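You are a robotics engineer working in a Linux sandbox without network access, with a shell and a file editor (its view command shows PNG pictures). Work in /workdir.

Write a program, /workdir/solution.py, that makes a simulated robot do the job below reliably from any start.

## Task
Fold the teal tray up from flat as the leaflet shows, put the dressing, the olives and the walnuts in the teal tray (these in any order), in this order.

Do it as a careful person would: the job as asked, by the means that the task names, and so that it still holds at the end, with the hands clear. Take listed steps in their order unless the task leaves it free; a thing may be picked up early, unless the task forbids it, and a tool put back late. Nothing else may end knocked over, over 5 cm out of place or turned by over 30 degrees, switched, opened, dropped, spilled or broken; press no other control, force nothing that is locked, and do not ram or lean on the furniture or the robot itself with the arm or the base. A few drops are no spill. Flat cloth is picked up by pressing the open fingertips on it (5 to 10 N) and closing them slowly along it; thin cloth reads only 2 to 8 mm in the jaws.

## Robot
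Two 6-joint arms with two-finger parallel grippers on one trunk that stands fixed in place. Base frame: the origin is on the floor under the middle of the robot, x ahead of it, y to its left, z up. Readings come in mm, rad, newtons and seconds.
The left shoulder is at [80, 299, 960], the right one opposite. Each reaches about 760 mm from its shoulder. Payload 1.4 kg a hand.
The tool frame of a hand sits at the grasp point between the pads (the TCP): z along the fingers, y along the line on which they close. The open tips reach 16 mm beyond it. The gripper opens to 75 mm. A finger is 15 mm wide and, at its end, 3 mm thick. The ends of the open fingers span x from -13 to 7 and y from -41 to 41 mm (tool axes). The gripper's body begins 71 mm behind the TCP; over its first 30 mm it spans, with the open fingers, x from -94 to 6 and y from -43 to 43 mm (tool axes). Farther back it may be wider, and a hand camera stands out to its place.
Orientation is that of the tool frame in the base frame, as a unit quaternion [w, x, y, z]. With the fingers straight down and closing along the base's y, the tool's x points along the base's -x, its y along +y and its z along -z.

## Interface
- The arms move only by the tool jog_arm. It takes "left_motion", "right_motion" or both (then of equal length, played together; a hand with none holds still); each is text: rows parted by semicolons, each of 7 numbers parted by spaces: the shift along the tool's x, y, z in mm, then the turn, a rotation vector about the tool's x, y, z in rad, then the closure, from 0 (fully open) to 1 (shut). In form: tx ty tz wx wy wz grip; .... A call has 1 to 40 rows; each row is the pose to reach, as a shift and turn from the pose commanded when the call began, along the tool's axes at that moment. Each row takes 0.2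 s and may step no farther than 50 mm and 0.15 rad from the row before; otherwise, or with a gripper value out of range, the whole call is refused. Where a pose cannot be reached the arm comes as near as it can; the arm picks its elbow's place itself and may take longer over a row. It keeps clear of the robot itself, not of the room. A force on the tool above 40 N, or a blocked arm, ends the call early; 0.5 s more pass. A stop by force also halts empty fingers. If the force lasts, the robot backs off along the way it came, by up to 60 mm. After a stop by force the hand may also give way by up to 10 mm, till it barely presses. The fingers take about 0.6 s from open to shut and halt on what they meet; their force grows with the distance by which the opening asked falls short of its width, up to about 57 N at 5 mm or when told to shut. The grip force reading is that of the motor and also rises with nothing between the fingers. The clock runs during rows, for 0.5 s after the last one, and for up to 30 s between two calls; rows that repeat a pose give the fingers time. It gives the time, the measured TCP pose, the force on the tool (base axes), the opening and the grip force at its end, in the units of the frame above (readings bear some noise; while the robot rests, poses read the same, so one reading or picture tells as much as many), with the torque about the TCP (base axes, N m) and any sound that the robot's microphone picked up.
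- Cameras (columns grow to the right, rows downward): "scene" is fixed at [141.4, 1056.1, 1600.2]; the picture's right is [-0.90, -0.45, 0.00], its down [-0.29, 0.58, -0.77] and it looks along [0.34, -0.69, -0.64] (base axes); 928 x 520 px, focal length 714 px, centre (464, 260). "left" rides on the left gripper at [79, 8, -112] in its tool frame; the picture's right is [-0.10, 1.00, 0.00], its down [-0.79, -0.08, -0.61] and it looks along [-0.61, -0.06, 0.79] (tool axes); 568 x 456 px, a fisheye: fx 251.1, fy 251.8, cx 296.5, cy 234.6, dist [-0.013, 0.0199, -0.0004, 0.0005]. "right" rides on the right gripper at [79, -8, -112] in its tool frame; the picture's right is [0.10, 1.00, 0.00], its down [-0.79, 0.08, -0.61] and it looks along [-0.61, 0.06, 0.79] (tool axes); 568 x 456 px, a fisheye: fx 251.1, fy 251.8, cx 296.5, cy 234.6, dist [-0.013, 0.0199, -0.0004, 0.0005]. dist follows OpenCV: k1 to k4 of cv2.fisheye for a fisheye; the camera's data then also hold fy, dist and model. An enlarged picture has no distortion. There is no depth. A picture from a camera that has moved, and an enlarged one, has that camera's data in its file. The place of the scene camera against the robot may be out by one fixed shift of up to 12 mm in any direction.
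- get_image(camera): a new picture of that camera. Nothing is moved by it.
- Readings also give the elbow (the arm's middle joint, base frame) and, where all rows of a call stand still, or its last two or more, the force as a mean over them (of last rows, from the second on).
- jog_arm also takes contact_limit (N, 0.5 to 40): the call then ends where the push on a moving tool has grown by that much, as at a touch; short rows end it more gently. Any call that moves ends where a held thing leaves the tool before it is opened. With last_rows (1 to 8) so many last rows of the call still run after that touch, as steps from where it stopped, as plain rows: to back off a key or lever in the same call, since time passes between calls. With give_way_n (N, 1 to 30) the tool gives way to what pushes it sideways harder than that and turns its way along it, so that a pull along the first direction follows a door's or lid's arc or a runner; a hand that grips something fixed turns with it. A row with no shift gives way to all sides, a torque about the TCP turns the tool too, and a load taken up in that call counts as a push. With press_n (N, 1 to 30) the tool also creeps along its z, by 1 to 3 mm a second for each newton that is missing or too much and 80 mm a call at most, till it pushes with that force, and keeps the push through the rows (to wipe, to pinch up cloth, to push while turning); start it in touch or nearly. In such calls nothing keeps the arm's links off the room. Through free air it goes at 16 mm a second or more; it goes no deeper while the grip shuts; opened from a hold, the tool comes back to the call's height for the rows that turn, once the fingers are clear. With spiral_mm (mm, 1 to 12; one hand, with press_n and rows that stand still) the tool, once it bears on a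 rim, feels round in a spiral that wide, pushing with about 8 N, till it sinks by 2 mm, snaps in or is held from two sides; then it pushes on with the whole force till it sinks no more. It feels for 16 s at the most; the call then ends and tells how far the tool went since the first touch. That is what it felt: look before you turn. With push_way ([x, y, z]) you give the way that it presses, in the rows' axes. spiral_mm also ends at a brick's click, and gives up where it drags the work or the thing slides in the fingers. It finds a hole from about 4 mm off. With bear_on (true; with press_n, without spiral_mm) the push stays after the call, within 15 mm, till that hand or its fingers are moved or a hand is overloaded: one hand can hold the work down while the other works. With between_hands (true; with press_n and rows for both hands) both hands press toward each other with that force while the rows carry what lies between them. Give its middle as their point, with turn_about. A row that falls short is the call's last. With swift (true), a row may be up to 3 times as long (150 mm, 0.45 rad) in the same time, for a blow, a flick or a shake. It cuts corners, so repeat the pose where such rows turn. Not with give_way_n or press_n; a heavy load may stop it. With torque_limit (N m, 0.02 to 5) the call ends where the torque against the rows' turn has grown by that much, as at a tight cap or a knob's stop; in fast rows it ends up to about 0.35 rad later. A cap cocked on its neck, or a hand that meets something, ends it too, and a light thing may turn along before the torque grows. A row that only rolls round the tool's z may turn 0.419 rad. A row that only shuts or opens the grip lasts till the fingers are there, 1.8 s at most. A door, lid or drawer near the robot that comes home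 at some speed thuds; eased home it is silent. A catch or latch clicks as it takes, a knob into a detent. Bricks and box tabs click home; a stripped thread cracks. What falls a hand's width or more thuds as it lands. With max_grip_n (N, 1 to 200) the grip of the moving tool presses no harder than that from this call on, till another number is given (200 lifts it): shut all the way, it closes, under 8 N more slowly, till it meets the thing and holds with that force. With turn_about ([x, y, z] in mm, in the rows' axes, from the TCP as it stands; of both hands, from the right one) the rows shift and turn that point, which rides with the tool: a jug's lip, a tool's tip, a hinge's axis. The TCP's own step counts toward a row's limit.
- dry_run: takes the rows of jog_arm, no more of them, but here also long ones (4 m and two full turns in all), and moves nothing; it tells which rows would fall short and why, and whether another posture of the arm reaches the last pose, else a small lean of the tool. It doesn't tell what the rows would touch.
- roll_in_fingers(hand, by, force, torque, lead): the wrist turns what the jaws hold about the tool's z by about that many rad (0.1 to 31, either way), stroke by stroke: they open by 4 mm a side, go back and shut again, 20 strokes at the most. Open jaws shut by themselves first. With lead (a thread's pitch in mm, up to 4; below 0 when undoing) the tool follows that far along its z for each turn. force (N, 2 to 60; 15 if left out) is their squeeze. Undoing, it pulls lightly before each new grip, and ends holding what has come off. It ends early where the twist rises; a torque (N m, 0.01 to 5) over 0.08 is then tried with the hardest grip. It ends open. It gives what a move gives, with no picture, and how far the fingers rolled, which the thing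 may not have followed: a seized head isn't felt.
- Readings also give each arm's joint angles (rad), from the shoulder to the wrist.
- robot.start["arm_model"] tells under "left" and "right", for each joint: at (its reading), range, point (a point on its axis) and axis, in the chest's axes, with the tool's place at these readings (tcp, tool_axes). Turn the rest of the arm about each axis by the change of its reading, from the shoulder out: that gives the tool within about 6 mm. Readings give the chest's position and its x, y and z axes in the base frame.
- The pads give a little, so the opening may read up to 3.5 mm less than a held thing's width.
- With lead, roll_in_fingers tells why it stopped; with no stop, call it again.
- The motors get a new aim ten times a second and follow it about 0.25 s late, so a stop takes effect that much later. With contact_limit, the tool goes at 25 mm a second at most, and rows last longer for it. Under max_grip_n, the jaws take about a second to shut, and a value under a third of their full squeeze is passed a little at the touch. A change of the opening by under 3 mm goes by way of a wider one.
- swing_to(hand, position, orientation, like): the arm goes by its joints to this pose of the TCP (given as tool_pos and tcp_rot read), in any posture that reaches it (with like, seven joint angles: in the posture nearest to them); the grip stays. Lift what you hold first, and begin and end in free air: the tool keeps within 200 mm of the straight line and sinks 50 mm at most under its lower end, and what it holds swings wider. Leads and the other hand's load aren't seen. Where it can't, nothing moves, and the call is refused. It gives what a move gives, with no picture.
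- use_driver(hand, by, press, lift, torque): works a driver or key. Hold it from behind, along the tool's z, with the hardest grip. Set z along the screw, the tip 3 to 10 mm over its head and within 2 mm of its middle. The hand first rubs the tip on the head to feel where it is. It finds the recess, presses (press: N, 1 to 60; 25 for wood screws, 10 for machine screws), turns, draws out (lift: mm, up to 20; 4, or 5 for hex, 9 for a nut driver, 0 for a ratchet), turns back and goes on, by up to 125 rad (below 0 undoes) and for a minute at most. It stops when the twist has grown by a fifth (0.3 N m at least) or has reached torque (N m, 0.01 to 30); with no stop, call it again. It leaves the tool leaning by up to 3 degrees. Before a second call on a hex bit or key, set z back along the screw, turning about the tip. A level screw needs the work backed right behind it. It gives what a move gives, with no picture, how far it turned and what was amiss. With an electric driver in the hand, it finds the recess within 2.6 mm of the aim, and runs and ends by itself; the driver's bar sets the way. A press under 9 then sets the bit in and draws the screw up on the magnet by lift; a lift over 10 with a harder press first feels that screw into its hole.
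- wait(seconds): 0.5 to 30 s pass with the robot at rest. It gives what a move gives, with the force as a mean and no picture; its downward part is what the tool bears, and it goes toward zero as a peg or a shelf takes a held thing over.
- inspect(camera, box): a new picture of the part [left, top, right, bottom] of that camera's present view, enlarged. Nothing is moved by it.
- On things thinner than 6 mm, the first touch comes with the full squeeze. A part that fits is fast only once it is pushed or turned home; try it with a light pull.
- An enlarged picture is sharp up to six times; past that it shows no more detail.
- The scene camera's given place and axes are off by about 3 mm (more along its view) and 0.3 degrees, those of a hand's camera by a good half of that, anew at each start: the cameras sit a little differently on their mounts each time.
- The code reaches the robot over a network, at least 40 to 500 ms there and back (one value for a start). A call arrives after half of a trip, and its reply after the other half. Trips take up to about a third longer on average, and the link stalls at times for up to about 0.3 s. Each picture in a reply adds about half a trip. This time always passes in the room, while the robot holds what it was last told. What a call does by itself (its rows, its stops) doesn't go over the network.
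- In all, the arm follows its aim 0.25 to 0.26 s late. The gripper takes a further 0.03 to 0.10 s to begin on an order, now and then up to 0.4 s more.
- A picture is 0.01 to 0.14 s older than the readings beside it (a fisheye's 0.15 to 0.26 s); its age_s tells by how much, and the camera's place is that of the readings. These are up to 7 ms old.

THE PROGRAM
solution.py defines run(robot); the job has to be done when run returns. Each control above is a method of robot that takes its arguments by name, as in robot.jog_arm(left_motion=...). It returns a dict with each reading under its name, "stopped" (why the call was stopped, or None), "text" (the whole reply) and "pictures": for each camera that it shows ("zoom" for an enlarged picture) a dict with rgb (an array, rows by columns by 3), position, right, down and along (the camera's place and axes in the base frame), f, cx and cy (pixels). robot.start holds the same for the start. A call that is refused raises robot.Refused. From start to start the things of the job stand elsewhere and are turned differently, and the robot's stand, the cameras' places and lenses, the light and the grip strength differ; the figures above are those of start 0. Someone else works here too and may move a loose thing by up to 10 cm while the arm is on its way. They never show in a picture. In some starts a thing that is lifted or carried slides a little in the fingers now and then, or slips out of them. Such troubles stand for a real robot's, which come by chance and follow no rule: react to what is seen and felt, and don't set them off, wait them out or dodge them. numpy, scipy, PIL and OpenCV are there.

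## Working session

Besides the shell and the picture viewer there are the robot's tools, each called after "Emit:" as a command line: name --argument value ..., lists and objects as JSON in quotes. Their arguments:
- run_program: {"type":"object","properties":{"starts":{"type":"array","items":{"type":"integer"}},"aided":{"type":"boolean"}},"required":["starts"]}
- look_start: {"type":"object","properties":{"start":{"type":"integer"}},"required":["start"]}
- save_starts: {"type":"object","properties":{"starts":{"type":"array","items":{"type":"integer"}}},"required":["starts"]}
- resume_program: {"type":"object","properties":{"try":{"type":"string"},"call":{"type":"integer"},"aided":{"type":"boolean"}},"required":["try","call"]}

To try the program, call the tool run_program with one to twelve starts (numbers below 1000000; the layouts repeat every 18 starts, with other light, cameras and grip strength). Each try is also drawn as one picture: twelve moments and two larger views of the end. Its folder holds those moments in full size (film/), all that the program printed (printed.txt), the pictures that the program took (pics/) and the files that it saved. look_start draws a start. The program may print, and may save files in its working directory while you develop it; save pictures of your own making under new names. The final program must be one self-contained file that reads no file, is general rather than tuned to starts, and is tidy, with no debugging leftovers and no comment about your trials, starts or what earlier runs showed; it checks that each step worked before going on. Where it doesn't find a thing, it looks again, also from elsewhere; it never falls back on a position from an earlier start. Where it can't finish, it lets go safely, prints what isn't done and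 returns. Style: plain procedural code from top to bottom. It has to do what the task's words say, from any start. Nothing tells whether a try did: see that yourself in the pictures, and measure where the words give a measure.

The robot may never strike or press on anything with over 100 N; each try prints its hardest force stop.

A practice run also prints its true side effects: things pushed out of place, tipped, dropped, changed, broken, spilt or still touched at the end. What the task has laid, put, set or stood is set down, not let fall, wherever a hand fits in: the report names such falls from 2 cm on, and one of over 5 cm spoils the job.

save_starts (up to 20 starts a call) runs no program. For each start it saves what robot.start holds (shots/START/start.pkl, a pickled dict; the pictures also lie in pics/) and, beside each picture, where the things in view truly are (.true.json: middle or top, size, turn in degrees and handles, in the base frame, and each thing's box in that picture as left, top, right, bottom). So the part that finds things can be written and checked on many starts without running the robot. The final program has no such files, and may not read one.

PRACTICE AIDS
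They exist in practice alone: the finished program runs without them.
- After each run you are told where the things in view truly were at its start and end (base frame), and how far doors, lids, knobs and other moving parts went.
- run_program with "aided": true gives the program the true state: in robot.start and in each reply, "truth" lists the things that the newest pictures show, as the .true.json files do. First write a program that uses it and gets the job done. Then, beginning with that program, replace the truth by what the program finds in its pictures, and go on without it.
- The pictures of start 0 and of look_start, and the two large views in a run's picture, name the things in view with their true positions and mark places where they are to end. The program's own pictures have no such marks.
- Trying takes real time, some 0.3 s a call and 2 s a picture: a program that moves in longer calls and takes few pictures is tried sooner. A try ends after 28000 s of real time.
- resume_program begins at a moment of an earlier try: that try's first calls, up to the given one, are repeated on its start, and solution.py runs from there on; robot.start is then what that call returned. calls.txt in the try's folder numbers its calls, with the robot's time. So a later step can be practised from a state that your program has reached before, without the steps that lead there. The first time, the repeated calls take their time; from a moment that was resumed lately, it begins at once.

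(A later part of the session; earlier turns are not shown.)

```bash
cd /workdir/dev; wc -l *.py; cat lib.py
```

```text
   32 col.py
   17 e1.py
   23 e10.py
   29 e11.py
   23 e12.py
   21 e13.py
   23 e14.py
   37 e15.py
    5 e16.py
   29 e17.py
   32 e18.py
    9 e19.py
   26 e2.py
   24 e20.py
   13 e21.py
   27 e22.py
   24 e23.py
    9 e24.py
    5 e25.py
   24 e3.py
   22 e4.py
   19 e5.py
   21 e6.py
   27 e7.py
   13 e8.py
   27 e9.py
   13 fitc.py
   30 fitc2.py
   16 fitc3.py
   28 fitc4.py
   14 fitk.py
  150 lib.py
   32 ortho.py
   45 st.py
   10 t1.py
   15 t2.py
    9 t3.py
  131 vis.py
   86 w.py
 1140 total
import numpy as np, cv2, json, pickle, re
from scipy.spatial.transform import Rotation as Rot
np.set_printoptions(precision=1,suppress=True,linewidth=200)
A=np.array
def unit(v): v=A(v,float); return v/np.linalg.norm(v)
def rv(v): return cv2.Rodrigues(A(v,float))[0]
def lg(R): return Rot.from_matrix(R).as_rotvec()
def pose(p,R):
    T=np.eye(4); T[:3,:3]=R; T[:3,3]=p; return T
def axes(z,x=None,y=None):
    z=unit(z)
    if x is not None:
        y=unit(np.cross(z,x)); x=np.cross(y,z)
    else:
        x=unit(np.cross(y,z)); y=np.cross(z,x)
    return np.stack([x,y,z],1)
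def Rx(d): return rv([np.radians(d),0,0])
def Ry(d): return rv([0,np.radians(d),0])
def Rz(d): return rv([0,0,np.radians(d)])
def tr(x,y,z): return pose([x,y,z],np.eye(3))
inv=np.linalg.inv
DOWN=np.diag([-1.,1,-1])
def qpose(r,h):
    w,x,y,z=r[h+'_tcp_rot']; return pose(r[h+'_tool_pos'],Rot.from_quat([x,y,z,w]).as_matrix())
J=[0,1,3,4,5,6]
class Arm:
    def __init__(s,m,chest=(0,0,960)):
        s.at=A(m['at'])[J]; s.rng=A(m['range'])[J]; s.pt=A(m['point'])[J]+chest; s.ax=A(m['axis'])[J]
        s.ax/=np.linalg.norm(s.ax,axis=1)[:,None]
        s.T0=pose(A(m['tcp'])+chest,Rot.from_matrix(A(m['tool_axes']).T).as_matrix())
    def fk(s,q):
        R=np.eye(3);t=np.zeros(3);P=[];X=[]
        for i in range(6):
            p=R@s.pt[i]+t; a=R@s.ax[i]; P.append(p);X.append(a)
            D=rv(a*(q[i]-s.at[i])); R=D@R; t=D@(t-p)+p
        return pose(t,R)@s.T0,A(P),A(X)
    def ik(s,T,q=None,n=60):
        q=s.at.copy() if q is None else A(q,float)
        for k in range(n):
            F,P,X=s.fk(q)
            e=np.r_[T[:3,3]-F[:3,3],200*cv2.Rodrigues(T[:3,:3]@F[:3,:3].T)[0].ravel()]
            if np.linalg.norm(e)<0.05: break
            Jm=np.r_[np.cross(X,F[:3,3]-P).T,200*X.T]
            dq=np.linalg.solve(Jm.T@Jm+25*np.eye(6),Jm.T@e)
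            dq*=min(1,0.4/np.abs(dq).max())
            q=np.clip(q+dq,s.rng[:,0],s.rng[:,1])
        return q,np.linalg.norm(e)
def project(c,P):
    d=A(P,float)-c['position']; x=d@c['right']; y=d@c['down']; z=d@c['along']
    if c.get('model')=='fisheye':
        r=np.hypot(x,y)+1e-9; t=np.arctan2(r,z); k=c['dist']; td=t*(1+k[0]*t**2+k[1]*t**4+k[2]*t**6+k[3]*t**8)
        return np.stack([c['cx']+c['f']*td*x/r,c['cy']+c['fy']*td*y/r],-1)
    return np.stack([c['cx']+c['f']*x/z,c['cy']+c['f']*y/z],-1)
class S: pass
def init(robot):
    S.robot=robot; S.r=robot.start; S.scene=robot.start['pictures'].get('scene') 
    S.cmd={h:qpose(S.r,h) for h in('left','right')}
    S.grip={h:0. if S.r[h+'_finger_gap']>70 else 1. if S.r[h+'_finger_gap']<4 else 1-S.r[h+'_finger_gap']/75 for h in('left','right')}
    S.truth=robot.start.get('truth')
    S.model=robot.start.get('arm_model',MODEL); S.arm={h:Arm(S.model[h]) for h in('left','right')}
def took(r):
    if 'left_tool_pos' in r: S.r=r
    if r.get('truth'): S.truth=r['truth']
    return r
def meas(h): return qpose(S.r,h)
def interp(Ta,Tb,f):
    return pose(Ta[:3,3]*(1-f)+Tb[:3,3]*f,Ta[:3,:3]@rv(lg(Ta[:3,:3].T@Tb[:3,:3])*f))
def go(left=None,right=None,step=30,turn=0.12,hold=0,**kw):
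    """each hand: list of poses or (pose,grip)"""
    paths={h:(p if isinstance(p,list) else [p]) for h,p in(('left',left),('right',right)) if p is not None}
    n=max(len(p) for p in paths.values()); rows={h:[] for h in paths}
    cur={h:(S.cmd[h],S.grip[h]) for h in paths}
    for i in range(n):
        nxt={}
        for h,p in paths.items():
            e=p[min(i,len(p)-1)]
            nxt[h]=(cur[h][0] if e[0] is None else e[0],e[1]) if isinstance(e,tuple) else (e,cur[h][1])
        m=1
        for h in paths:
            D=inv(cur[h][0])@nxt[h][0]
            m=max(m,int(np.ceil(np.linalg.norm(D[:3,3])/step)),int(np.ceil(np.linalg.norm(lg(D[:3,:3]))/turn)))
        for k in range(1,m+1):
            for h in paths: rows[h].append((interp(cur[h][0],nxt[h][0],k/m),cur[h][1]+(nxt[h][1]-cur[h][1])*k/m))
        cur=nxt
    for h in paths: rows[h]+=[rows[h][-1]]*hold
    N=len(next(iter(rows.values())))
    i=0
    while i<N:
        j=min(N,i+40)
        for h in paths:
            for k in range(i,j):
                if np.linalg.norm(lg(S.cmd[h][:3,:3].T@rows[h][k][0][:3,:3]))>1.2: j=max(k,i+1); break
        args={}
        for h in paths:
            I=inv(S.cmd[h]); L=[]
            for T,g in rows[h][i:j]:
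                D=I@T; L.append(' '.join('%.2f'%v for v in D[:3,3])+' '+' '.join('%.5f'%v for v in lg(D[:3,:3]))+' %.3f'%g)
            args[h+'_motion']='; '.join(L)
        r=took(S.robot.jog_arm(**args,**kw))
        for h in paths: S.cmd[h],S.grip[h]=rows[h][j-1]
        for h in paths: LOG.append((h,S.cmd[h],meas(h),joints(h),S.r[h+'_wrist_force'],S.r[h+'_moment'],r['stopped']))
        extra=[l for l in r['text'].split('\n') if not l.startswith(('left_','right_','chest','time_s','left joints','right joints','stops so far'))]
        if extra: print('   !',extra)
        if r['stopped']:
            for h in paths: S.cmd[h]=meas(h)
            return r
        m=re.search(r'out of reach.*?row (\d+)',r['text'])
        if m:
            for h in paths: S.cmd[h],S.grip[h]=rows[h][i+int(m.group(1))-1]
            return r
        i=j
    return r
def show(h,tag=''):
    M=meas(h); C=S.cmd[h]
    print(tag,h[0],'t',S.r['time_s'],'p',M[:3,3],'m-c',M[:3,3]-C[:3,3],np.degrees(lg(M[:3,:3]@C[:3,:3].T)),'F',S.r[h+'_wrist_force'],'gap',S.r[h+'_finger_gap'])
def pic(cam): return took(S.robot.get_image(camera=cam))['pictures'][cam]
def zoom(P,half=60):
    if S.scene is None: S.scene=pic('scene')
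    c=S.scene; q=project(c,P); s=half*c['f']/np.linalg.norm(A(P)-c['position'])
    b=[max(0,q[0]-s*1.78),max(0,q[1]-s),min(927,q[0]+s*1.78),min(519,q[1]+s)]
    return took(S.robot.inspect(camera='scene',box=[int(v) for v in b]))['pictures']['zoom']
def thing(n):
    for t in S.truth:
        if t['name']==n: return t
def angles():
    t=thing('teal tray')
    s=' '.join('%s=%.0f'%(''.join(w[0] for w in x['name'].split()[2:]),x['now']) for x in sorted(S.truth,key=lambda x:x['name']) if 'now' in x)
    return (str((t['centre'],t['yaw'],t['tilt'])) if t else '')+' '+s
def trayframe():
    t=thing('teal tray'); a=(t['yaw'])%180
    return pose([t['centre'][0],t['centre'][1],740.],Rz(a))
def tip(P,R,off=(-2,0,16)): return pose(A(P,float)-R@A(off,float),R)
def up(T,d): return tr(0,0,d)@T
def lean(az,deg,roll=0):
    """fingers lean by deg from straight down, pointing toward azimuth az; roll 0: camera beneath"""
    return Rz(az)@Ry(-deg)@DOWN@Rz(roll)
def swing(h,T):
    w=Rot.from_matrix(T[:3,:3]).as_quat()
    took(S.robot.swing_to(hand=h,position=[float(v) for v in T[:3,3]],orientation=[float(w[3]),float(w[0]),float(w[1]),float(w[2])]))
    S.cmd[h]=T

LOG=[]
KP=A([400,400,400,17,15,11.])*1000
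def joints(h): return A(S.r[h+'_joint angles'])[J]
def loaded(h,T,F,off=(-2,0,16)):
    """the command that leaves the hand at T while its point off presses with F"""
    arm=S.arm[h]; q,e=arm.ik(T,joints(h)); F0,P,X=arm.fk(q); p=F0[:3,:3]@A(off,float)+F0[:3,3]
    return arm.fk(q+np.cross(X,p-P)@A(F,float)/KP)[0]@inv(F0)@T
def savelog(): pickle.dump((LOG,S.model),open('log.pkl','wb'))
MODEL={'left': {'at': [0.68818, 0.13422, 0.0, 1.54409, 1.46311, 1.56731, 0.68557], 'range': [[-2.58309, 3.01942], [-1.53589, 2.05949], [0.0, 0.0], [0.03491, 3.05433], [-1.53589, 1.53589], [0.03491, 3.10669], [-2.05949, 2.05949]], 'point': [[60.0, 300.0, -40.9], [75.4, 287.3, 0.0], [75.4, 287.3, 0.0], [102.7, 264.8, 261.6], [295.9, 106.0, 295.0], [326.4, 81.0, 221.0], [295.8, 106.0, 185.7]], 'axis': [[0.0, 0.0, -1.0], [0.6351, 0.7724, 0.0], [0.0, 0.0, 0.0], [0.6351, 0.7724, 0.0], [0.6351, 0.7724, 0.0], [0.7724, -0.6351, 0.0002], [0.002, 0.0028, 1.0]], 'slides': [False, False, False, False, False, False, False], 'tcp': [251.5, 105.7, 54.8], 'tool_axes': [[-1.0, 0.0027, 0.002], [0.0026, 1.0, -0.0028], [-0.002, -0.0028, -1.0]]}, 'right': {'at': [-0.58922, 0.07854, 0.0, 1.68599, 1.37445, 1.57795, -0.58661], 'range': [[-2.58309, 3.01942], [-1.53589, 2.05949], [0.0, 0.0], [0.03491, 3.05433], [-1.53589, 1.53589], [0.03491, 3.10669], [-2.05949, 2.05949]], 'point': [[60.0, -300.0, -40.9], [76.6, -311.1, 0.0], [76.6, -311.1, 0.0], [93.9, -322.6, 263.2], [303.4, -462.6, 274.9], [336.3, -484.7, 201.0], [303.4, -463.0, 165.6]], 'axis': [[0.0, 0.0, 1.0], [0.5556, 0.8314, 0.0], [0.0, 0.0, 0.0], [0.5556, 0.8314, 0.0], [0.5556, 0.8314, 0.0], [-0.8314, 0.5556, -0.0027], [-0.0017, -0.0074, -1.0]], 'slides': [False, False, False, False, False, False, False], 'tcp': [259.2, -463.8, 34.7], 'tool_axes': [[-1.0, 0.0026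, 0.0017], [0.0026, 1.0, -0.0074], [-0.0017, -0.0074, -1.0]]}}
```

```bash
cd /workdir/dev; cat vis.py; cat st.py
```

```text
TH=1.5
def panels(a):
    """a: dict of angles in degrees; gives [(name, T, polygon, free-edge flags)] in the tray frame; polygons are flat (u,v)"""
    def hinge(p,ax,d): 
        R=rv(A(ax,float)*np.radians(d)); p=A([p[0],p[1],TH/2]); return pose(p-R@p,R)
    out=[('base',np.eye(4),[(105.3,46),(-105.3,46),(-105.3,-46),(105.3,-46)],[0,0,0,0])]
    for s in(1,-1):
        Tw=hinge((0,46*s),(s,0,0),a.get(('wall',s),0))
        out.append((('wall',s),Tw,[(103,46*s),(103,88*s),(-103,88*s),(-103,46*s)],[0,1,0,0]))
        for e in(1,-1):
            Te=Tw@hinge((103*e,0),(0,-e,0),a.get(('ear',e,s),0))
            out.append((('ear',e,s),Te,[(u*e,v*s) for u,v in[(103,48.3),(141,48.3),(145,52.3),(145,70.5),(120,85.5),(103,86.5)]],[1,1,1,1,1,0]))
        To=hinge((105.3*s,0),(0,-s,0),a.get(('outer',s),0))
        Tt=To@hinge((147.4*s,0),(0,-s,0),a.get(('top',s),0))
        Ti=Tt@hinge((152.1*s,0),(0,-s,0),a.get(('inner',s),0))
        out.append((('outer',s),To,[(105.3*s,47),(147.4*s,47),(147.4*s,-47),(105.3*s,-47)],[1,0,1,0]))
        out.append((('top',s),Tt,[(147.4*s,44),(152.1*s,44),(152.1*s,-44),(147.4*s,-44)],[1,0,1,0]))
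        out.append((('inner',s),Ti,[(u*s,v) for u,v in[(152.1,44),(192.8,41),(192.8,11),(192.8,-11),(192.8,-41),(152.1,-44)]],[1,1,0,1,1,0]))
    return out
def xf(T,P): return A(P,float)@T[:3,:3].T+T[:3,3]
def campose(c): return pose(c['position'],Rot.from_matrix(np.stack([c['right'],c['down'],c['along']],1)).as_matrix())
def tealmask(c):
    f=cv2.GaussianBlur(c['rgb'].astype(np.float32),(0,0),1.0)
    return (f[...,1]>1.28*f[...,0]+5)&(f[...,2]>0.95*f[...,0]+3)
def outline_samples(a,spacing=4):
    """points on the flat blank, their outward directions and their panel numbers"""
    P=[];N=[];K=[]
    for k,(name,T,poly,free) in enumerate(panels(a)):
        poly=A(poly,float); mid=poly.mean(0)
        for i in range(len(poly)):
            p,q=poly[i],poly[(i+1)%len(poly)]; L=np.linalg.norm(q-p)
            if L<6: continue
            n=A([q[1]-p[1],p[0]-q[0]])/L; n*=np.sign(n@(p-mid))
            for f in np.linspace(2/L,1-2/L,max(2,int(L/spacing))):
                P.append([*(p+(q-p)*f),TH/2]);N.append([*(q-p)/L,*n]);K.append(k)
    return A(P),A(N),A(K)
SAMP=outline_samples({})
def drawmask(c,B,a,k=1):
    m=np.zeros(c['rgb'].shape[:2],np.uint8)
    for name,T,poly,free in panels(a):
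        poly=A(poly,float); pts=np.concatenate([np.linspace(poly[i],poly[(i+1)%len(poly)],8,endpoint=False) for i in range(len(poly))])
        for z in(0,TH):
            q=project(c,xf(B@T,np.c_[pts,np.full(len(pts),z)]))
            cv2.fillPoly(m,[np.clip(q*16,-3e4,3e4).astype(np.int32)],1,shift=4)
    return m
def sample(img,q):
    return cv2.remap(img,q[...,0].astype(np.float32),q[...,1].astype(np.float32),cv2.INTER_LINEAR,borderMode=cv2.BORDER_CONSTANT,borderValue=0)
def edgepoints(c,B,a,reach):
    """silhouette points of the model, and the pixel where each is seen"""
    P,N,K=SAMP; Ts=A([B@p[1] for p in panels(a)])[K]
    X=lambda p:np.einsum('nij,nj->ni',Ts[:,:3,:3],p)+Ts[:,:3,3]
    z=np.zeros((len(P),1))
    q=project(c,X(P)); t=project(c,X(P+np.c_[N[:,:2],z]))-q; o=project(c,X(P+np.c_[N[:,2:],z]))-q; w=project(c,X(P+[0,0,1.]))-q
    n=np.c_[t[:,1],-t[:,0]]/(np.linalg.norm(t,axis=1)[:,None]+1e-9); n*=np.sign((n*o).sum(1))[:,None]
    side=np.sign((n*w).sum(1))*TH/2; P=P+np.c_[z,z,side]; q=q+w*side[:,None]
    m=drawmask(c,B,a).astype(np.float32)
    scale=c['f']/np.linalg.norm(X(P)-c['position'],axis=1)
    ok=np.ones(len(P),bool)
    for d in(2.5,4,6): ok&=sample(m,(q+n*np.maximum(d,d*scale*0.8)[:,None])[None])[0]<0.01
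    ok&=sample(m,(q-n*4)[None])[0]>0.5
    ok&=((X(P)-c['position'])@c['along']>10)
    P,K,q,n=P[ok],K[ok],q[ok],n[ok]
    if not len(P): return P,K,q,n
    if 'teal' not in c: c['teal']=tealmask(c).astype(np.float32); c['f32']=cv2.GaussianBlur(c['rgb'].astype(np.float32),(0,0),0.6)
    g=max(3,int(round(2.5*np.median(scale[ok]))))
    s=np.arange(-reach-g-2,reach+g+2.1); Q=q[:,None]+s[None,:,None]*n[:,None]
    teal=sample(c['teal'],Q)>0.5; col=sample(c['f32'],Q); red=col[...,0]
    i=np.arange(g+2,len(s)-g-2)
    rin=red[:,i-g]; rout=red[:,i+g]
    good=teal[:,i-g]&teal[:,i-g-1]&~teal[:,i+g]&~teal[:,i+g+1]&(rout>1.45*rin+6)&(col[:,i+g,1]>0.8*col[:,i-g,1])
    grad=(red[:,i+1]-red[:,i-1])/(rout-rin+1e-3)
    score=np.where(good,np.minimum(grad,1.0)*(rout-rin)/(rout+1)*(1-0.5*np.abs(s[i])/reach),0)
    j=score.argmax(1); r=np.arange(len(P)); ok=score[r,j]>0.08; j=i[j]
    ii=j[:,None]+np.arange(-2,3); gr=np.maximum(red[r[:,None],ii+1]-red[r[:,None],ii-1],0)**2+1e-6
    off=(gr*s[ii]).sum(1)/gr.sum(1)
    return P[ok],K[ok],(q+n*off[:,None])[ok],n[ok]
def fit(c,B,a={},free=(),prior=(30,30,10,0.08,0.08,0.2),reaches=(40,30,20,12,8,5,4,3),about=None):
    """fit the tray's pose B (and the angles named in free) to one picture"""
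    a=dict(a); B0=B.copy(); a0=dict(a); x=np.zeros(6+len(free)); sig=np.r_[prior,[25]*len(free)]
    o=B0[:3,3] if about is None else about
    def state(x):
        R=rv(x[3:6]); return pose(o+x[:3]-R@o,R)@B0,{**a0,**{k:a0.get(k,0)+v for k,v in zip(free,x[6:])}}
    for reach in reaches:
        P,K,q,n=edgepoints(c,*state(x),reach)
        if len(P)<8: return B0,a0,dict(n=0,rms=9,sd=sig)
        def res(x):
            Bx,ax=state(x); Ts=A([Bx@p[1] for p in panels(ax)])[K]
            return ((project(c,np.einsum('nij,nj->ni',Ts[:,:3,:3],P)+Ts[:,:3,3])-q)*n).sum(1)
        r=res(x); Jm=np.stack([(res(x+np.eye(len(x))[i]*sig[i]*1e-3)-r)/1e-3 for i in range(len(x))],1)
        dx=np.zeros(len(x))
        for sc in (reach,reach/2,reach/4,reach/5,reach/5):
            e=r+Jm@dx; s0=max(0.7,sc); w=1/(1+(e/s0)**2)**2/s0**2/4
            H=Jm.T@(Jm*w[:,None])+np.eye(len(x))
            dx=np.linalg.solve(H,-Jm.T@(w*r)-x/sig)
        x=x+dx*sig
    e=res(x); inl=np.abs(e)<1.5
    return *state(x),dict(n=int(inl.sum()),of=len(e),rms=round(float(np.sqrt(np.mean(e[inl]**2))),2),sd=np.sqrt(np.diag(inv(H)))*sig,q=q,inl=inl)
def overlay(c,B,a,info=None,name=None,K=2):
    im=cv2.resize((255*(c['rgb']/255.)**0.7).astype(np.uint8),None,fx=K,fy=K,interpolation=cv2.INTER_CUBIC)
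    for nm,T,poly,free in panels(a):
        poly=A(poly,float); pts=np.concatenate([np.linspace(poly[i],poly[(i+1)%len(poly)],8,endpoint=False) for i in range(len(poly))])
        q=project(c,xf(B@T,np.c_[pts,np.full(len(pts),TH/2)]))
        cv2.polylines(im,[np.clip(((q+0.5)*K-0.5)*16,-1e5,1e5).astype(np.int32)],True,(255,0,0),1,cv2.LINE_AA,shift=4)
    if info and 'q' in info:
        for p,k in zip(info['q'],info['inl']): cv2.circle(im,tuple(((p+0.5)*K).astype(int)),2,(255,255,0) if k else (255,0,255),-1)
    if name: cv2.imwrite(name,im[...,::-1])
    return im
S.w=32;S.B={};S.a={};S.known={}
def sync(*hs):
    for h in hs or('left','right'): S.cmd[h]=meas(h)
def look(h,free=(),tag=None,quiet=False,**kw):
    c=pic(h); B,a,info=fit(c,S.B[h],S.a,free,**kw); S.B[h]=B; S.a=a
    if not quiet or info["n"]<30 or info["rms"]>0.4: print("look",h,info['n'],info.get('of'),info['rms'],'tip in tray',xf(inv(B)@meas(h),[-2,0,16]),{k:round(a[k]) for k in free})
    if tag: overlay(c,B,a,info,'ov_%s.png'%tag)
    return B
def tshow(h,tag='',off=(-2,0,16)):
    I=inv(S.B[h]); print(tag,h[0],'tip',xf(I@meas(h),off),'cmd',xf(I@S.cmd[h],off),'F',I[:3,:3]@S.r[h+'_wrist_force'],'gap',S.r[h+'_finger_gap'],angles()[:S.w] if S.truth else '')
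def tang():
    """true angles keyed as in the model, for the frame S.B"""
    B=S.B['left']; out=S.known
    t=thing('teal tray')
    if t: B=pose([*t['centre'][:2],740],Rz(min((t['yaw'],t['yaw']+180),key=lambda y:-np.cos(np.radians(y))*B[0,0]-np.sin(np.radians(y))*B[1,0])))
    for x in S.truth:
        if 'now' in x:
            p=xf(inv(B),x['pivot']); n=x['name']; u,v=int(np.sign(p[0])),int(np.sign(p[1]))
            k=('ear',u,v) if 'ear' in n else ('outer',u) if 'outer' in n else ('top',u) if 'top' in n else ('inner',u) if 'inner' in n else ('wall',v)
            out[k]=x['now']
    return out
def angles():
    a=tang(); t=thing('teal tray'); g=lambda *k:'%.0f'%a[k] if k in a else '?'
    return '%s %s t%s| W %s %s | +e %s %s o%s t%s i%s | -e %s %s o%s t%s i%s'%(*(([int(v) for v in t['centre']],int(t['yaw']),t['tilt']) if t else '???'),g('wall',1),g('wall',-1),*[x for e in(1,-1) for x in(g('ear',e,1),g('ear',e,-1),g('outer',e),g('top',e),g('inner',e))])
TIP=A([-2,0,16.])
def glide(h,path,grip=None,speed=45,hold=2,**kw):
    """smooth free move through the poses of path"""
    path=[S.cmd[h]]+(path if isinstance(path,list) else [path])
    L=np.r_[0,np.cumsum([max(np.linalg.norm(b[:3,3]-a[:3,3]),330*np.linalg.norm(lg(a[:3,:3].T@b[:3,:3])),1e-3) for a,b in zip(path,path[1:])])]
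    n=int(np.ceil(L[-1]*1.5/speed))+1; rows=[]
    for f in np.arange(1,n+1)/n:
        s=L[-1]*f*f*(3-2*f); i=min(np.searchsorted(L,s,'right')-1,len(path)-2)
        rows.append((interp(path[i],path[i+1],(s-L[i])/(L[i+1]-L[i])),S.grip[h] if grip is None else grip))
    return go(**{h:rows},step=49,turn=0.148,hold=hold,**kw)
def at(h,u,v,z,R,off=TIP): return S.B[h]@tip([u,v,z],R,off)
def push(h,u,v,z,R,F,off=TIP): return loaded(h,at(h,u,v,z,R,off),S.B[h][:3,:3]@A(F,float),off)
def arrive(h,u,v,z,R,free=(),tol=2,off=TIP,**kw):
    for k in range(4):
        glide(h,at(h,u,v,z,R,off),**kw); sync(h); look(h,free,quiet=True)
        e=xf(inv(S.B[h])@meas(h),off)-[u,v,z]
        if np.linalg.norm(e)<tol: break
    return e
def yaw(B): return np.degrees(np.arctan2(B[1,0],B[0,0]))
def drag(goal):
    h='left'
    for k in range(3):
        B=S.B[h]; p=xf(B,[150,0,0]); r=np.hypot(p[0]-60,p[1]-300)
        R=lean(-90,np.clip((r-380)/4.5,0,35))
        glide(h,at(h,150,0,70,R),grip=0.08); sync(h); look(h,quiet=True)
        arrive(h,150,0,12,R,tol=3); B=S.B[h]
        d=goal[:2]-B[:2,3]; a=90-yaw(B); print('drag',d,a)
        if np.linalg.norm(d)<12 and abs(a)<4: break
        go(left=[at(h,150,0,1.5,R),push(h,150,0,1.5,R,[0,0,-10])],step=5,hold=1); tshow(h)
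        n=int(max(np.linalg.norm(d)/14,abs(a)/3.5))+2; rows=[]
        for f in np.arange(1,n+1)/n:
            f=f*f*(3-2*f); S.B[h]=pose(B[:3,3]+np.r_[d*f,0],Rz(a*f)@B[:3,:3]); rows.append(push(h,150,0,1.5,R,[0,0,-10]))
        go(left=rows,hold=1); tshow(h)
        go(left=[at(h,150,0,1.5,R),at(h,150,0,30,R)],step=10)
    glide(h,at(h,150,0,90,R),grip=1)
def hold(u,v,R,F=28):
    h='right'
    arrive(h,u,v,50,R,tol=30,grip=1); arrive(h,u,v,10,R,tol=4)
    go(right=[at(h,u,v,1.5,R)]+[push(h,u,v,1.5,R,[0,0,-F*f]) for f in(0.2,0.45,0.7,1)],step=40,hold=1); tshow(h,'hold')
def wallarc(s,u,R,angles,H,r=42,low=0):
    rows=[]
    for a in angles:
        c,n=np.cos(np.radians(a)),np.sin(np.radians(a)); Fc=min(a/5,2.5+a/60)
        rows.append(push('left',u,s*(46+r*c+2.3),r*n-low,R,[0,s*(-H*c-Fc*n),-H*n+Fc*c]))
    return rows
```

```bash
cd /workdir/dev; cat w.py; cat e21.py e24.py e25.py; cat mk.sh
```

```text
SIDE={'left':-1,'right':1}
OTHER={'left':'right','right':'left'}
OFF=A([4,0,16.5])
W=[('wall',1),('wall',-1)]
def cs(a): return np.cos(np.radians(a)),np.sin(np.radians(a))
def side(h,d): return lean(90+90*-SIDE[h],d)
def bend(h,N=30,H=9):
    """the other hand holds its wall flat, h swings the rest of the blank up about that wall's crease"""
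    o=OTHER[h]; s=SIDE[h]; R=side(h,14); Ro=side(o,36); u=-s*70
    off=A([4,-2.2*s*np.sign(R[1,1]),16.5])
    a0=max(0,S.a.get(('wall',s),0)); b=max(0,S.a.get(('wall',-s),0)-2); top=45+a0*0.6
    edge=92*A(cs(b))+42*A(cs(a0+b)); r=np.linalg.norm(edge); t0=np.degrees(np.arctan2(edge[1],edge[0]))
    low=max(0,edge[1]-12); k=low<2; low*=not k; v0=edge[0]-46+(edge[1]-low)*0.2
    glide(h,at(h,u,s*105,45,R,off),grip=1)
    arrive(o,0,-s*64,45,Ro,off=OFF,free=W,tol=30,grip=1)
    arrive(o,0,-s*64,8+b/2,Ro,off=OFF,free=W,tol=3)
    sync(h); look(h,W,quiet=True)
    arrive(h,u,s*(v0+3 if b<1 else 94),low+5,R,off=off,free=W,tol=1.5)
    z0=0
    P=lambda dv,z,Hn,Nn:push(h,u,s*(v0+dv),low+z+z0,R,[0,-s*Hn,-Nn*k],off)
    go(**{o:[at(o,0,-s*64,1.5,Ro,OFF)]+[push(o,0,-s*64,1.5,Ro,[0,s*5*f,-N*f],OFF) for f in(0.3,0.65,1)],h:[S.cmd[h],P(3,3,0,0),P(2,0,0,0),P(2,0,0,10)]},step=49)
    if k: z0=np.clip(xf(inv(S.B[h])@meas(h),off)[2],-4,3)
    def arc(a,Hn):
        c,n=cs(a+t0); return push(h,u,s*(r*c-46),r*n-edge[1]+low+z0,R,[0,-s*Hn,0],off)
    f=1 if edge[1]<6 else 0.65
    go(**{h:[P(0,0,Hn*f,Nn*f) for Hn,Nn in[(5,7),(9,7),(13,7),(13,7),(9,10),(5,14),(5,14),(H,11)]]},step=49); tshow(h,'push',off)
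    go(**{h:[P(0,0,H*f,6),P(0,0,H*f,2)]+[arc(a,H*f) for a in[0.7,2,4,6.5,9,12,15,*range(18,70,4)] if a+t0<top+2]},step=49); tshow(h,'top',off)
    go(**{h:[arc(top-t0-8,4),arc(top-t0-18,0),at(h,u,s*105,55,R,off)]},step=49)
    go(**{o:[at(o,0,-s*64,1.5,Ro,OFF),at(o,0,-s*64,8,Ro,OFF),at(o,0,-s*66,30,Ro,OFF),at(o,s*40,-s*100,45,Ro,OFF)]},step=20,hold=1)
    print('rest',angles()[:32]); S.a.update(tang()); sync()
    for k in SIDE: look(k,W,quiet=True)
    print({k:round(S.a[k]) for k in W}); S.a.update(tang())
    return S.a[('wall',-s)]>13
def crease(s,le=12,w=15,G=9):
    h='left'; R0=lean(180,le); k=('wall',s); y=-s*np.sign(R0[1,1])
    def P(g,phi,z=1.5,N=0,ask=None):
        R=Rx(s*phi)@R0; off=A([4,y*(g/2+2.2),16.5])
        return push(h,0,s*w,z,R,[0,0,-N],off),1-(g if ask is None else ask)/75
    def rep(t):
        g=S.r['left_finger_gap']; M=inv(S.B[h])@meas(h)
        print(t,'in',xf(M,[4,y*g/2,16.5])[1:],'out',xf(M,[4,-y*g/2,16.5])[1:],'gap',g,S.r['left_gripper_force'],'F',(S.B[h][:3,:3].T@S.r['left_wrist_force'])[1:],angles()[:S.w])
    glide(h,P(75,0,70)[0],grip=0,max_grip_n=200); sync(h); look(h,W,quiet=True)
    a0=S.a[k]
    glide(h,P(75,2,12)[0]); sync(h); look(h,W,quiet=True)
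    go(left=[P(75,2,5),P(75,2),P(75,2,N=9),P(75,2,N=18)],step=8); rep('down')
    t=42*cs(a0)[1]-3; rows=[]
    for a in np.linspace(a0,90,8):
        D,z=44-w+42*cs(a)[0],42*cs(a)[1]; L=np.hypot(D,z); phi=min(32,np.degrees(np.arctan2(z,D)-np.arcsin(t/L)))
        rows.append(P(min(75,D*cs(phi)[0]+z*cs(phi)[1]),phi,N=18,ask=42))
    go(left=rows[:1],max_grip_n=G); rep('grip')
    go(left=rows[1:],turn=0.1,hold=1,max_grip_n=G); rep('90')
    end=(44-w)/1.7
    for g,N in[(33,20),(end+6,24),(end,28)]:
        go(left=P(g,32,N=N),turn=0.06,hold=2,max_grip_n=200); rep('g%d'%g)
    pic(h)
    go(left=[P(35,32,N=12),P(62,20,N=8),P(62,20,10),P(62,20,60)],turn=0.1); rep('free')
    S.a.update(tang()); sync(h); look(h,W,tag='c%d'%s)
def fold(h,N=30):
    """the other hand holds the base, h pushes its wall up and over"""
    o=OTHER[h]; s=SIDE[h]; R=side(h,27); Ro=side(o,36); u=-s*72; uo=s*38; k=('wall',s)
    off=A([4,-2.2*s*np.sign(R[1,1]),16.5])
    glide(h,at(h,u,s*105,55,R,off),grip=1)
    arrive(o,uo,-s*18,55,Ro,off=OFF,free=W,tol=30,grip=1)
    arrive(o,uo,-s*18,8,Ro,off=OFF,free=W,tol=3)
    go(**{o:[at(o,uo,-s*18,1.5,Ro,OFF)]+[push(o,uo,-s*18,1.5,Ro,[0,s*4*f,-N*f],OFF) for f in(0.3,0.65,1)]},step=49)
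    sync(h); look(h,W,quiet=True)
    def P(a,f=1):
        c,n=cs(a)
        if a<100:
            z=np.clip(42*n-12,3,28); v=46+42*c+(42*n-z)*0.2+n; F=[0,-s*f*min(9,(2.4+a/55)/n),0]
        else:
            v=46+30*c+n; z=0.75+30*n-c; F=[0,-s*f*6*n,f*6*c]
        return push(h,u,s*v,z,R,F,off)
    top=148
    for t in range(3):
        a0=S.a[k]; c,n=cs(a0)
        arrive(h,u,s*(46+42*c+9),np.clip(42*n-12,3,28),R,off=off,free=W,tol=3)
        go(**{h:[P(a0,0.3),P(a0,0.7),P(a0)]+[P(a) for a in np.arange(a0+6,92,8)]},step=49); tshow(h,'90',off)
        go(**{h:[P(a) for a in np.linspace(101,top,7)]},step=49,hold=1); tshow(h,'top',off)
        go(**{h:[P(top-15,0.8),P(118,0.5),P(101,0.3),P(85,0),at(h,u,s*75,30,R,off)]},step=49,hold=1)
        sync(h); S.a[k]=80; look(h,W); print('rest',angles())
        if tang()[k]>82: break
        top+=(86-tang()[k])/0.6; S.a.update(tang())
    glide(h,[at(h,u,s*80,70,R,off)])
    go(**{o:[at(o,uo,-s*18,1.5,Ro,OFF),at(o,uo,-s*18,8,Ro,OFF),at(o,uo,-s*18,70,Ro,OFF)]},step=20,hold=1)
    S.a.update(tang())
def run(robot):
    init(robot)
    B=trayframe(); S.B={'left':B,'right':B}
    for h,s in SIDE.items():
        glide(h,[at(h,-s*80,s*110,150,side(h,28),OFF)],grip=1); sync(h); look(h)
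    for h in('right','left'):
        for k in range(3):
            if bend(h): break
        else: return
    glide('right',[up(S.cmd['right'],80),tip([330,-200,930],DOWN)])
    glide('left',up(S.cmd['left'],60))
    print('T',S.r['time_s'])
    crease(-1); crease(1,le=22)
SH=[]
def snap(h,off=(4,0,16.5),half=110):
    c=pic(h); q=project(c,xf(meas(h),off)).astype(int)
    im=np.pad(c['rgb'],((200,200),(200,200),(0,0)))[q[1]+200-int(half*.8):q[1]+200+int(half*.8),q[0]+200-half:q[0]+200+half]
    SH.append(cv2.resize((255*(im/255.)**0.7).astype(np.uint8),(375,300),interpolation=cv2.INTER_CUBIC))
    L=SH+[SH[0]*0]*(-len(SH)%4)
    cv2.imwrite('z.png',np.vstack([np.hstack(L[i:i+4]) for i in range(0,len(L),4)])[...,::-1])
def resume(robot):
    init(robot); B=trayframe(); S.B={'left':B,'right':B}; S.a.update(tang())
def run(robot):
    resume(robot); S.w=36; sync()
    for h in SIDE: look(h,W)
    fold('left'); fold('right')
    for h in SIDE: pic(h)
#!/bin/sh
cd /workdir/dev; cat "$@" > /workdir/solution.py; python3 -m py_compile /workdir/solution.py
```

View /workdir/start0/pics/000_scene.png

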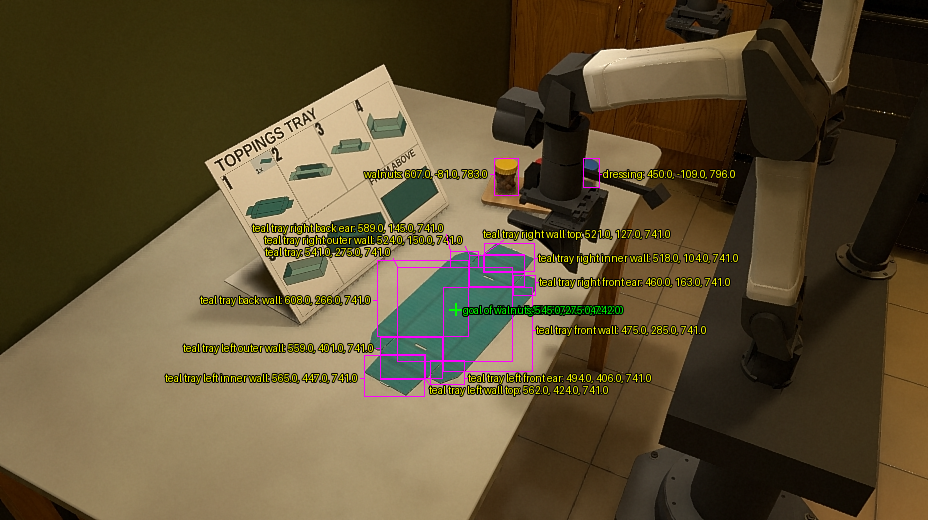

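```bash
cd /workdir; ls runs | tail -5; ls runs/045_start2 runs/045_start2/pics | head -80; cat runs/045_start2/printed.txt; cat runs/045_start2/calls.txt | cut -c1-150 | tail -70
```

```text
041_start2
042_start2
043_start2
044_start2
045_start2
runs/045_start2:
calls.txt
film
film.png
pics
printed.txt
solution.py

runs/045_start2/pics:
078_left.json
078_left.png
079_right.json
079_right.png
083_right.json
083_right.png
085_right.json
085_right.png
087_right.json
087_right.png
089_right.json
089_right.png
092_left.json
092_left.png
094_left.json
094_left.png
099_left.json
099_left.png
101_left.json
101_left.png
103_left.json
103_left.png
108_left.json
108_left.png
111_left.json
111_left.png
113_left.json
113_left.png
118_left.json
118_left.png
124_left.json
124_left.png
126_left.json
126_left.png
128_right.json
128_right.png
130_right.json
130_right.png
132_right.json
132_right.png
137_right.json
137_right.png
139_right.json
139_right.png
144_right.json
144_right.png
146_right.json
146_right.png
148_right.json
148_right.png
153_right.json
153_right.png
157_left.json
157_left.png
158_right.json
158_right.png
look left 120 122 0.28 tip in tray [  63.9 -105.5   55.6] {('wall', 1): 16, ('wall', -1): 22}
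look right 150 150 0.35 tip in tray [-38.4 101.1  47.9] {('wall', 1): 14, ('wall', -1): 23}
90 l tip [ 70.9 -48.2  27.5] cmd [ 73.5 -31.1  26.5] F [ 0.6 -3.9  0.5] gap 0.0 [417, 117, 741] -82 t0| W 16 88 | +e
top l tip [ 71.5 -23.8  17.2] cmd [76.8 -3.9 13.5] F [ 0.6 -3.7  4.4] gap 0.0 [417, 117, 741] -82 t0| W 16 138 | +
look left 88 103 0.53 tip in tray [ 69.9 -78.7  31.4] {('wall', 1): 16, ('wall', -1): 81}
rest [417, 117, 741] -82 t0| W 16 72 | +e 0 -1 o0 t-0 i-0 | -e 0 -1 o0 t-0 i-0
look left 96 108 0.49 tip in tray [ 64.6 -69.9  31.4] {('wall', 1): 16, ('wall', -1): 75}
90 l tip [ 71.7 -42.3  27. ] cmd [ 73.5 -34.8  26.5] F [-0.9 -3.5 -0.2] gap 0.0 [417, 117, 741] -82 t0| W 16 98 | +e
top l tip [ 69.4 -30.7  10. ] cmd [76.4 -9.2  2.6] F [-0.6 -3.2  4.6] gap 0.0 [417, 117, 741] -82 t0| W 16 138 | +
look left 110 118 0.4 tip in tray [ 65.8 -77.2  36.1] {('wall', 1): 16, ('wall', -1): 80}
rest [417, 117, 741] -82 t0| W 16 77 | +e 0 -1 o0 t-0 i-0 | -e 0 -1 o0 t-0 i-0
90 l tip [ 72.3 -41.3  27.2] cmd [ 73.5 -31.1  26.5] F [-0.2 -4.8  0.6] gap 0.0 [417, 117, 741] -82 t0| W 16 102 | +
top l tip [ 70.8 -42.2   3.6] cmd [ 75.7 -16.3  -4.8] F [-0.6 -2.6  3.1] gap 0.0 [417, 117, 741] -82 t0| W 16 113 | +
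look left 126 131 0.45 tip in tray [ 61.5 -77.8  32. ] {('wall', 1): 16, ('wall', -1): 70}
rest [415, 117, 741] -80 t0| W 16 78 | +e 0 -1 o0 t-0 i-0 | -e 0 -1 o0 t-0 i-0
90 r tip [-72.5  60.6  29.5] cmd [-69.6  35.6  31.4] F [-1.1  7.7  3.7] gap 0.0 [416, 117, 741] -80 t0| W 60 78 | +e
top r tip [-73.5  19.7  17.1] cmd [-74.7  11.2  15.6] F [0.6 2.7 2. ] gap 0.0 [416, 117, 741] -80 t0| W 134 78 | +
look right 100 102 0.37 tip in tray [-70.4  78.9  39.9] {('wall', 1): 72, ('wall', -1): 77}
rest [416, 117, 741] -80 t0| W 68 78 | +e 0 -1 o0 t-0 i-0 | -e -0 -1 o0 t-0 i-0
90 r tip [-70.6  38.5  28. ] cmd [-69.6  32.6  31.5] F [-1.9  3.7  0.2] gap 0.0 [416, 117, 741] -80 t0| W 98 78 | +e
top r tip [-72.   41.6  -2.4] cmd [-77.2  19.8  -2.2] F [-0.8  7.5  4.4] gap 0.0 [416, 117, 741] -80 t0| W 114 78 | +
look right 103 110 0.38 tip in tray [-64.9  79.5  32.3] {('wall', 1): 76, ('wall', -1): 76}
rest [417, 117, 741] -79 t0| W 71 78 | +e -1 -1 o0 t-0 i-0 | -e -1 -1 o0 t-0 i-0
90 r tip [-73.1  41.9  30.4] cmd [-69.7  35.9  31.4] F [-1.1  4.1  1.2] gap 0.0 [417, 117, 741] -79 t0| W 94 78 | +e
top r tip [-72.9  45.4  -3.2] cmd [-78.1  32.6 -15.8] F [-1.3  2.5 21.6] gap 0.0 [417, 117, 741] -79 t0| W 113 78 | +
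look right 114 118 0.43 tip in tray [-69.5  80.2  26.3] {('wall', 1): 74, ('wall', -1): 82}
rest [419, 118, 741] -78 t0| W 73 78 | +e -1 -1 o1 t-0 i-0 | -e -1 -1 o0 t-0 i-0
64 79.5 s get_image
65 79.6 s get_image
66 81.5 s jog_arm
67 83.2 s jog_arm
68 83.3 s get_image
69 84.9 s jog_arm
70 85.0 s get_image
71 86.4 s jog_arm
72 86.5 s get_image
73 87.9 s jog_arm
74 88.0 s get_image
75 89.4 s jog_arm
76 89.5 s get_image
77 91.2 s jog_arm
78 91.2 s get_image
79 94.2 s jog_arm
80 96.4 s jog_arm
81 98.2 s jog_arm
82 98.3 s get_image
83 99.7 s jog_arm
84 99.8 s get_image
85 101.2 s jog_arm
86 101.3 s get_image
87 103.0 s jog_arm
88 105.1 s jog_arm
89 106.9 s jog_arm
90 107.0 s get_image
91 108.4 s jog_arm
92 108.5 s get_image
93 110.0 s jog_arm
94 110.0 s get_image
95 111.8 s jog_arm
96 114.0 s jog_arm
97 115.8 s jog_arm
98 115.8 s get_image
99 117.5 s jog_arm
100 119.8 s jog_arm
101 121.8 s jog_arm
102 123.6 s jog_arm
103 123.7 s get_image
104 125.3 s jog_arm
105 125.4 s get_image
106 126.8 s jog_arm
107 126.9 s get_image
108 128.5 s jog_arm
109 128.6 s get_image
110 130.0 s jog_arm
111 130.1 s get_image
112 133.1 s jog_arm
113 135.3 s jog_arm
114 137.1 s jog_arm
115 137.1 s get_image
116 138.6 s jog_arm
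117 138.6 s get_image
118 140.5 s jog_arm
119 142.8 s jog_arm
120 144.6 s jog_arm
121 144.6 s get_image
122 146.1 s jog_arm
123 146.1 s get_image
124 147.6 s jog_arm
125 147.6 s get_image
126 149.3 s jog_arm
127 151.5 s jog_arm
128 153.2 s jog_arm
129 153.3 s get_image
130 155.0 s jog_arm
131 157.3 s jog_arm
132 157.4 s get_image
133 157.5 s get_image
```

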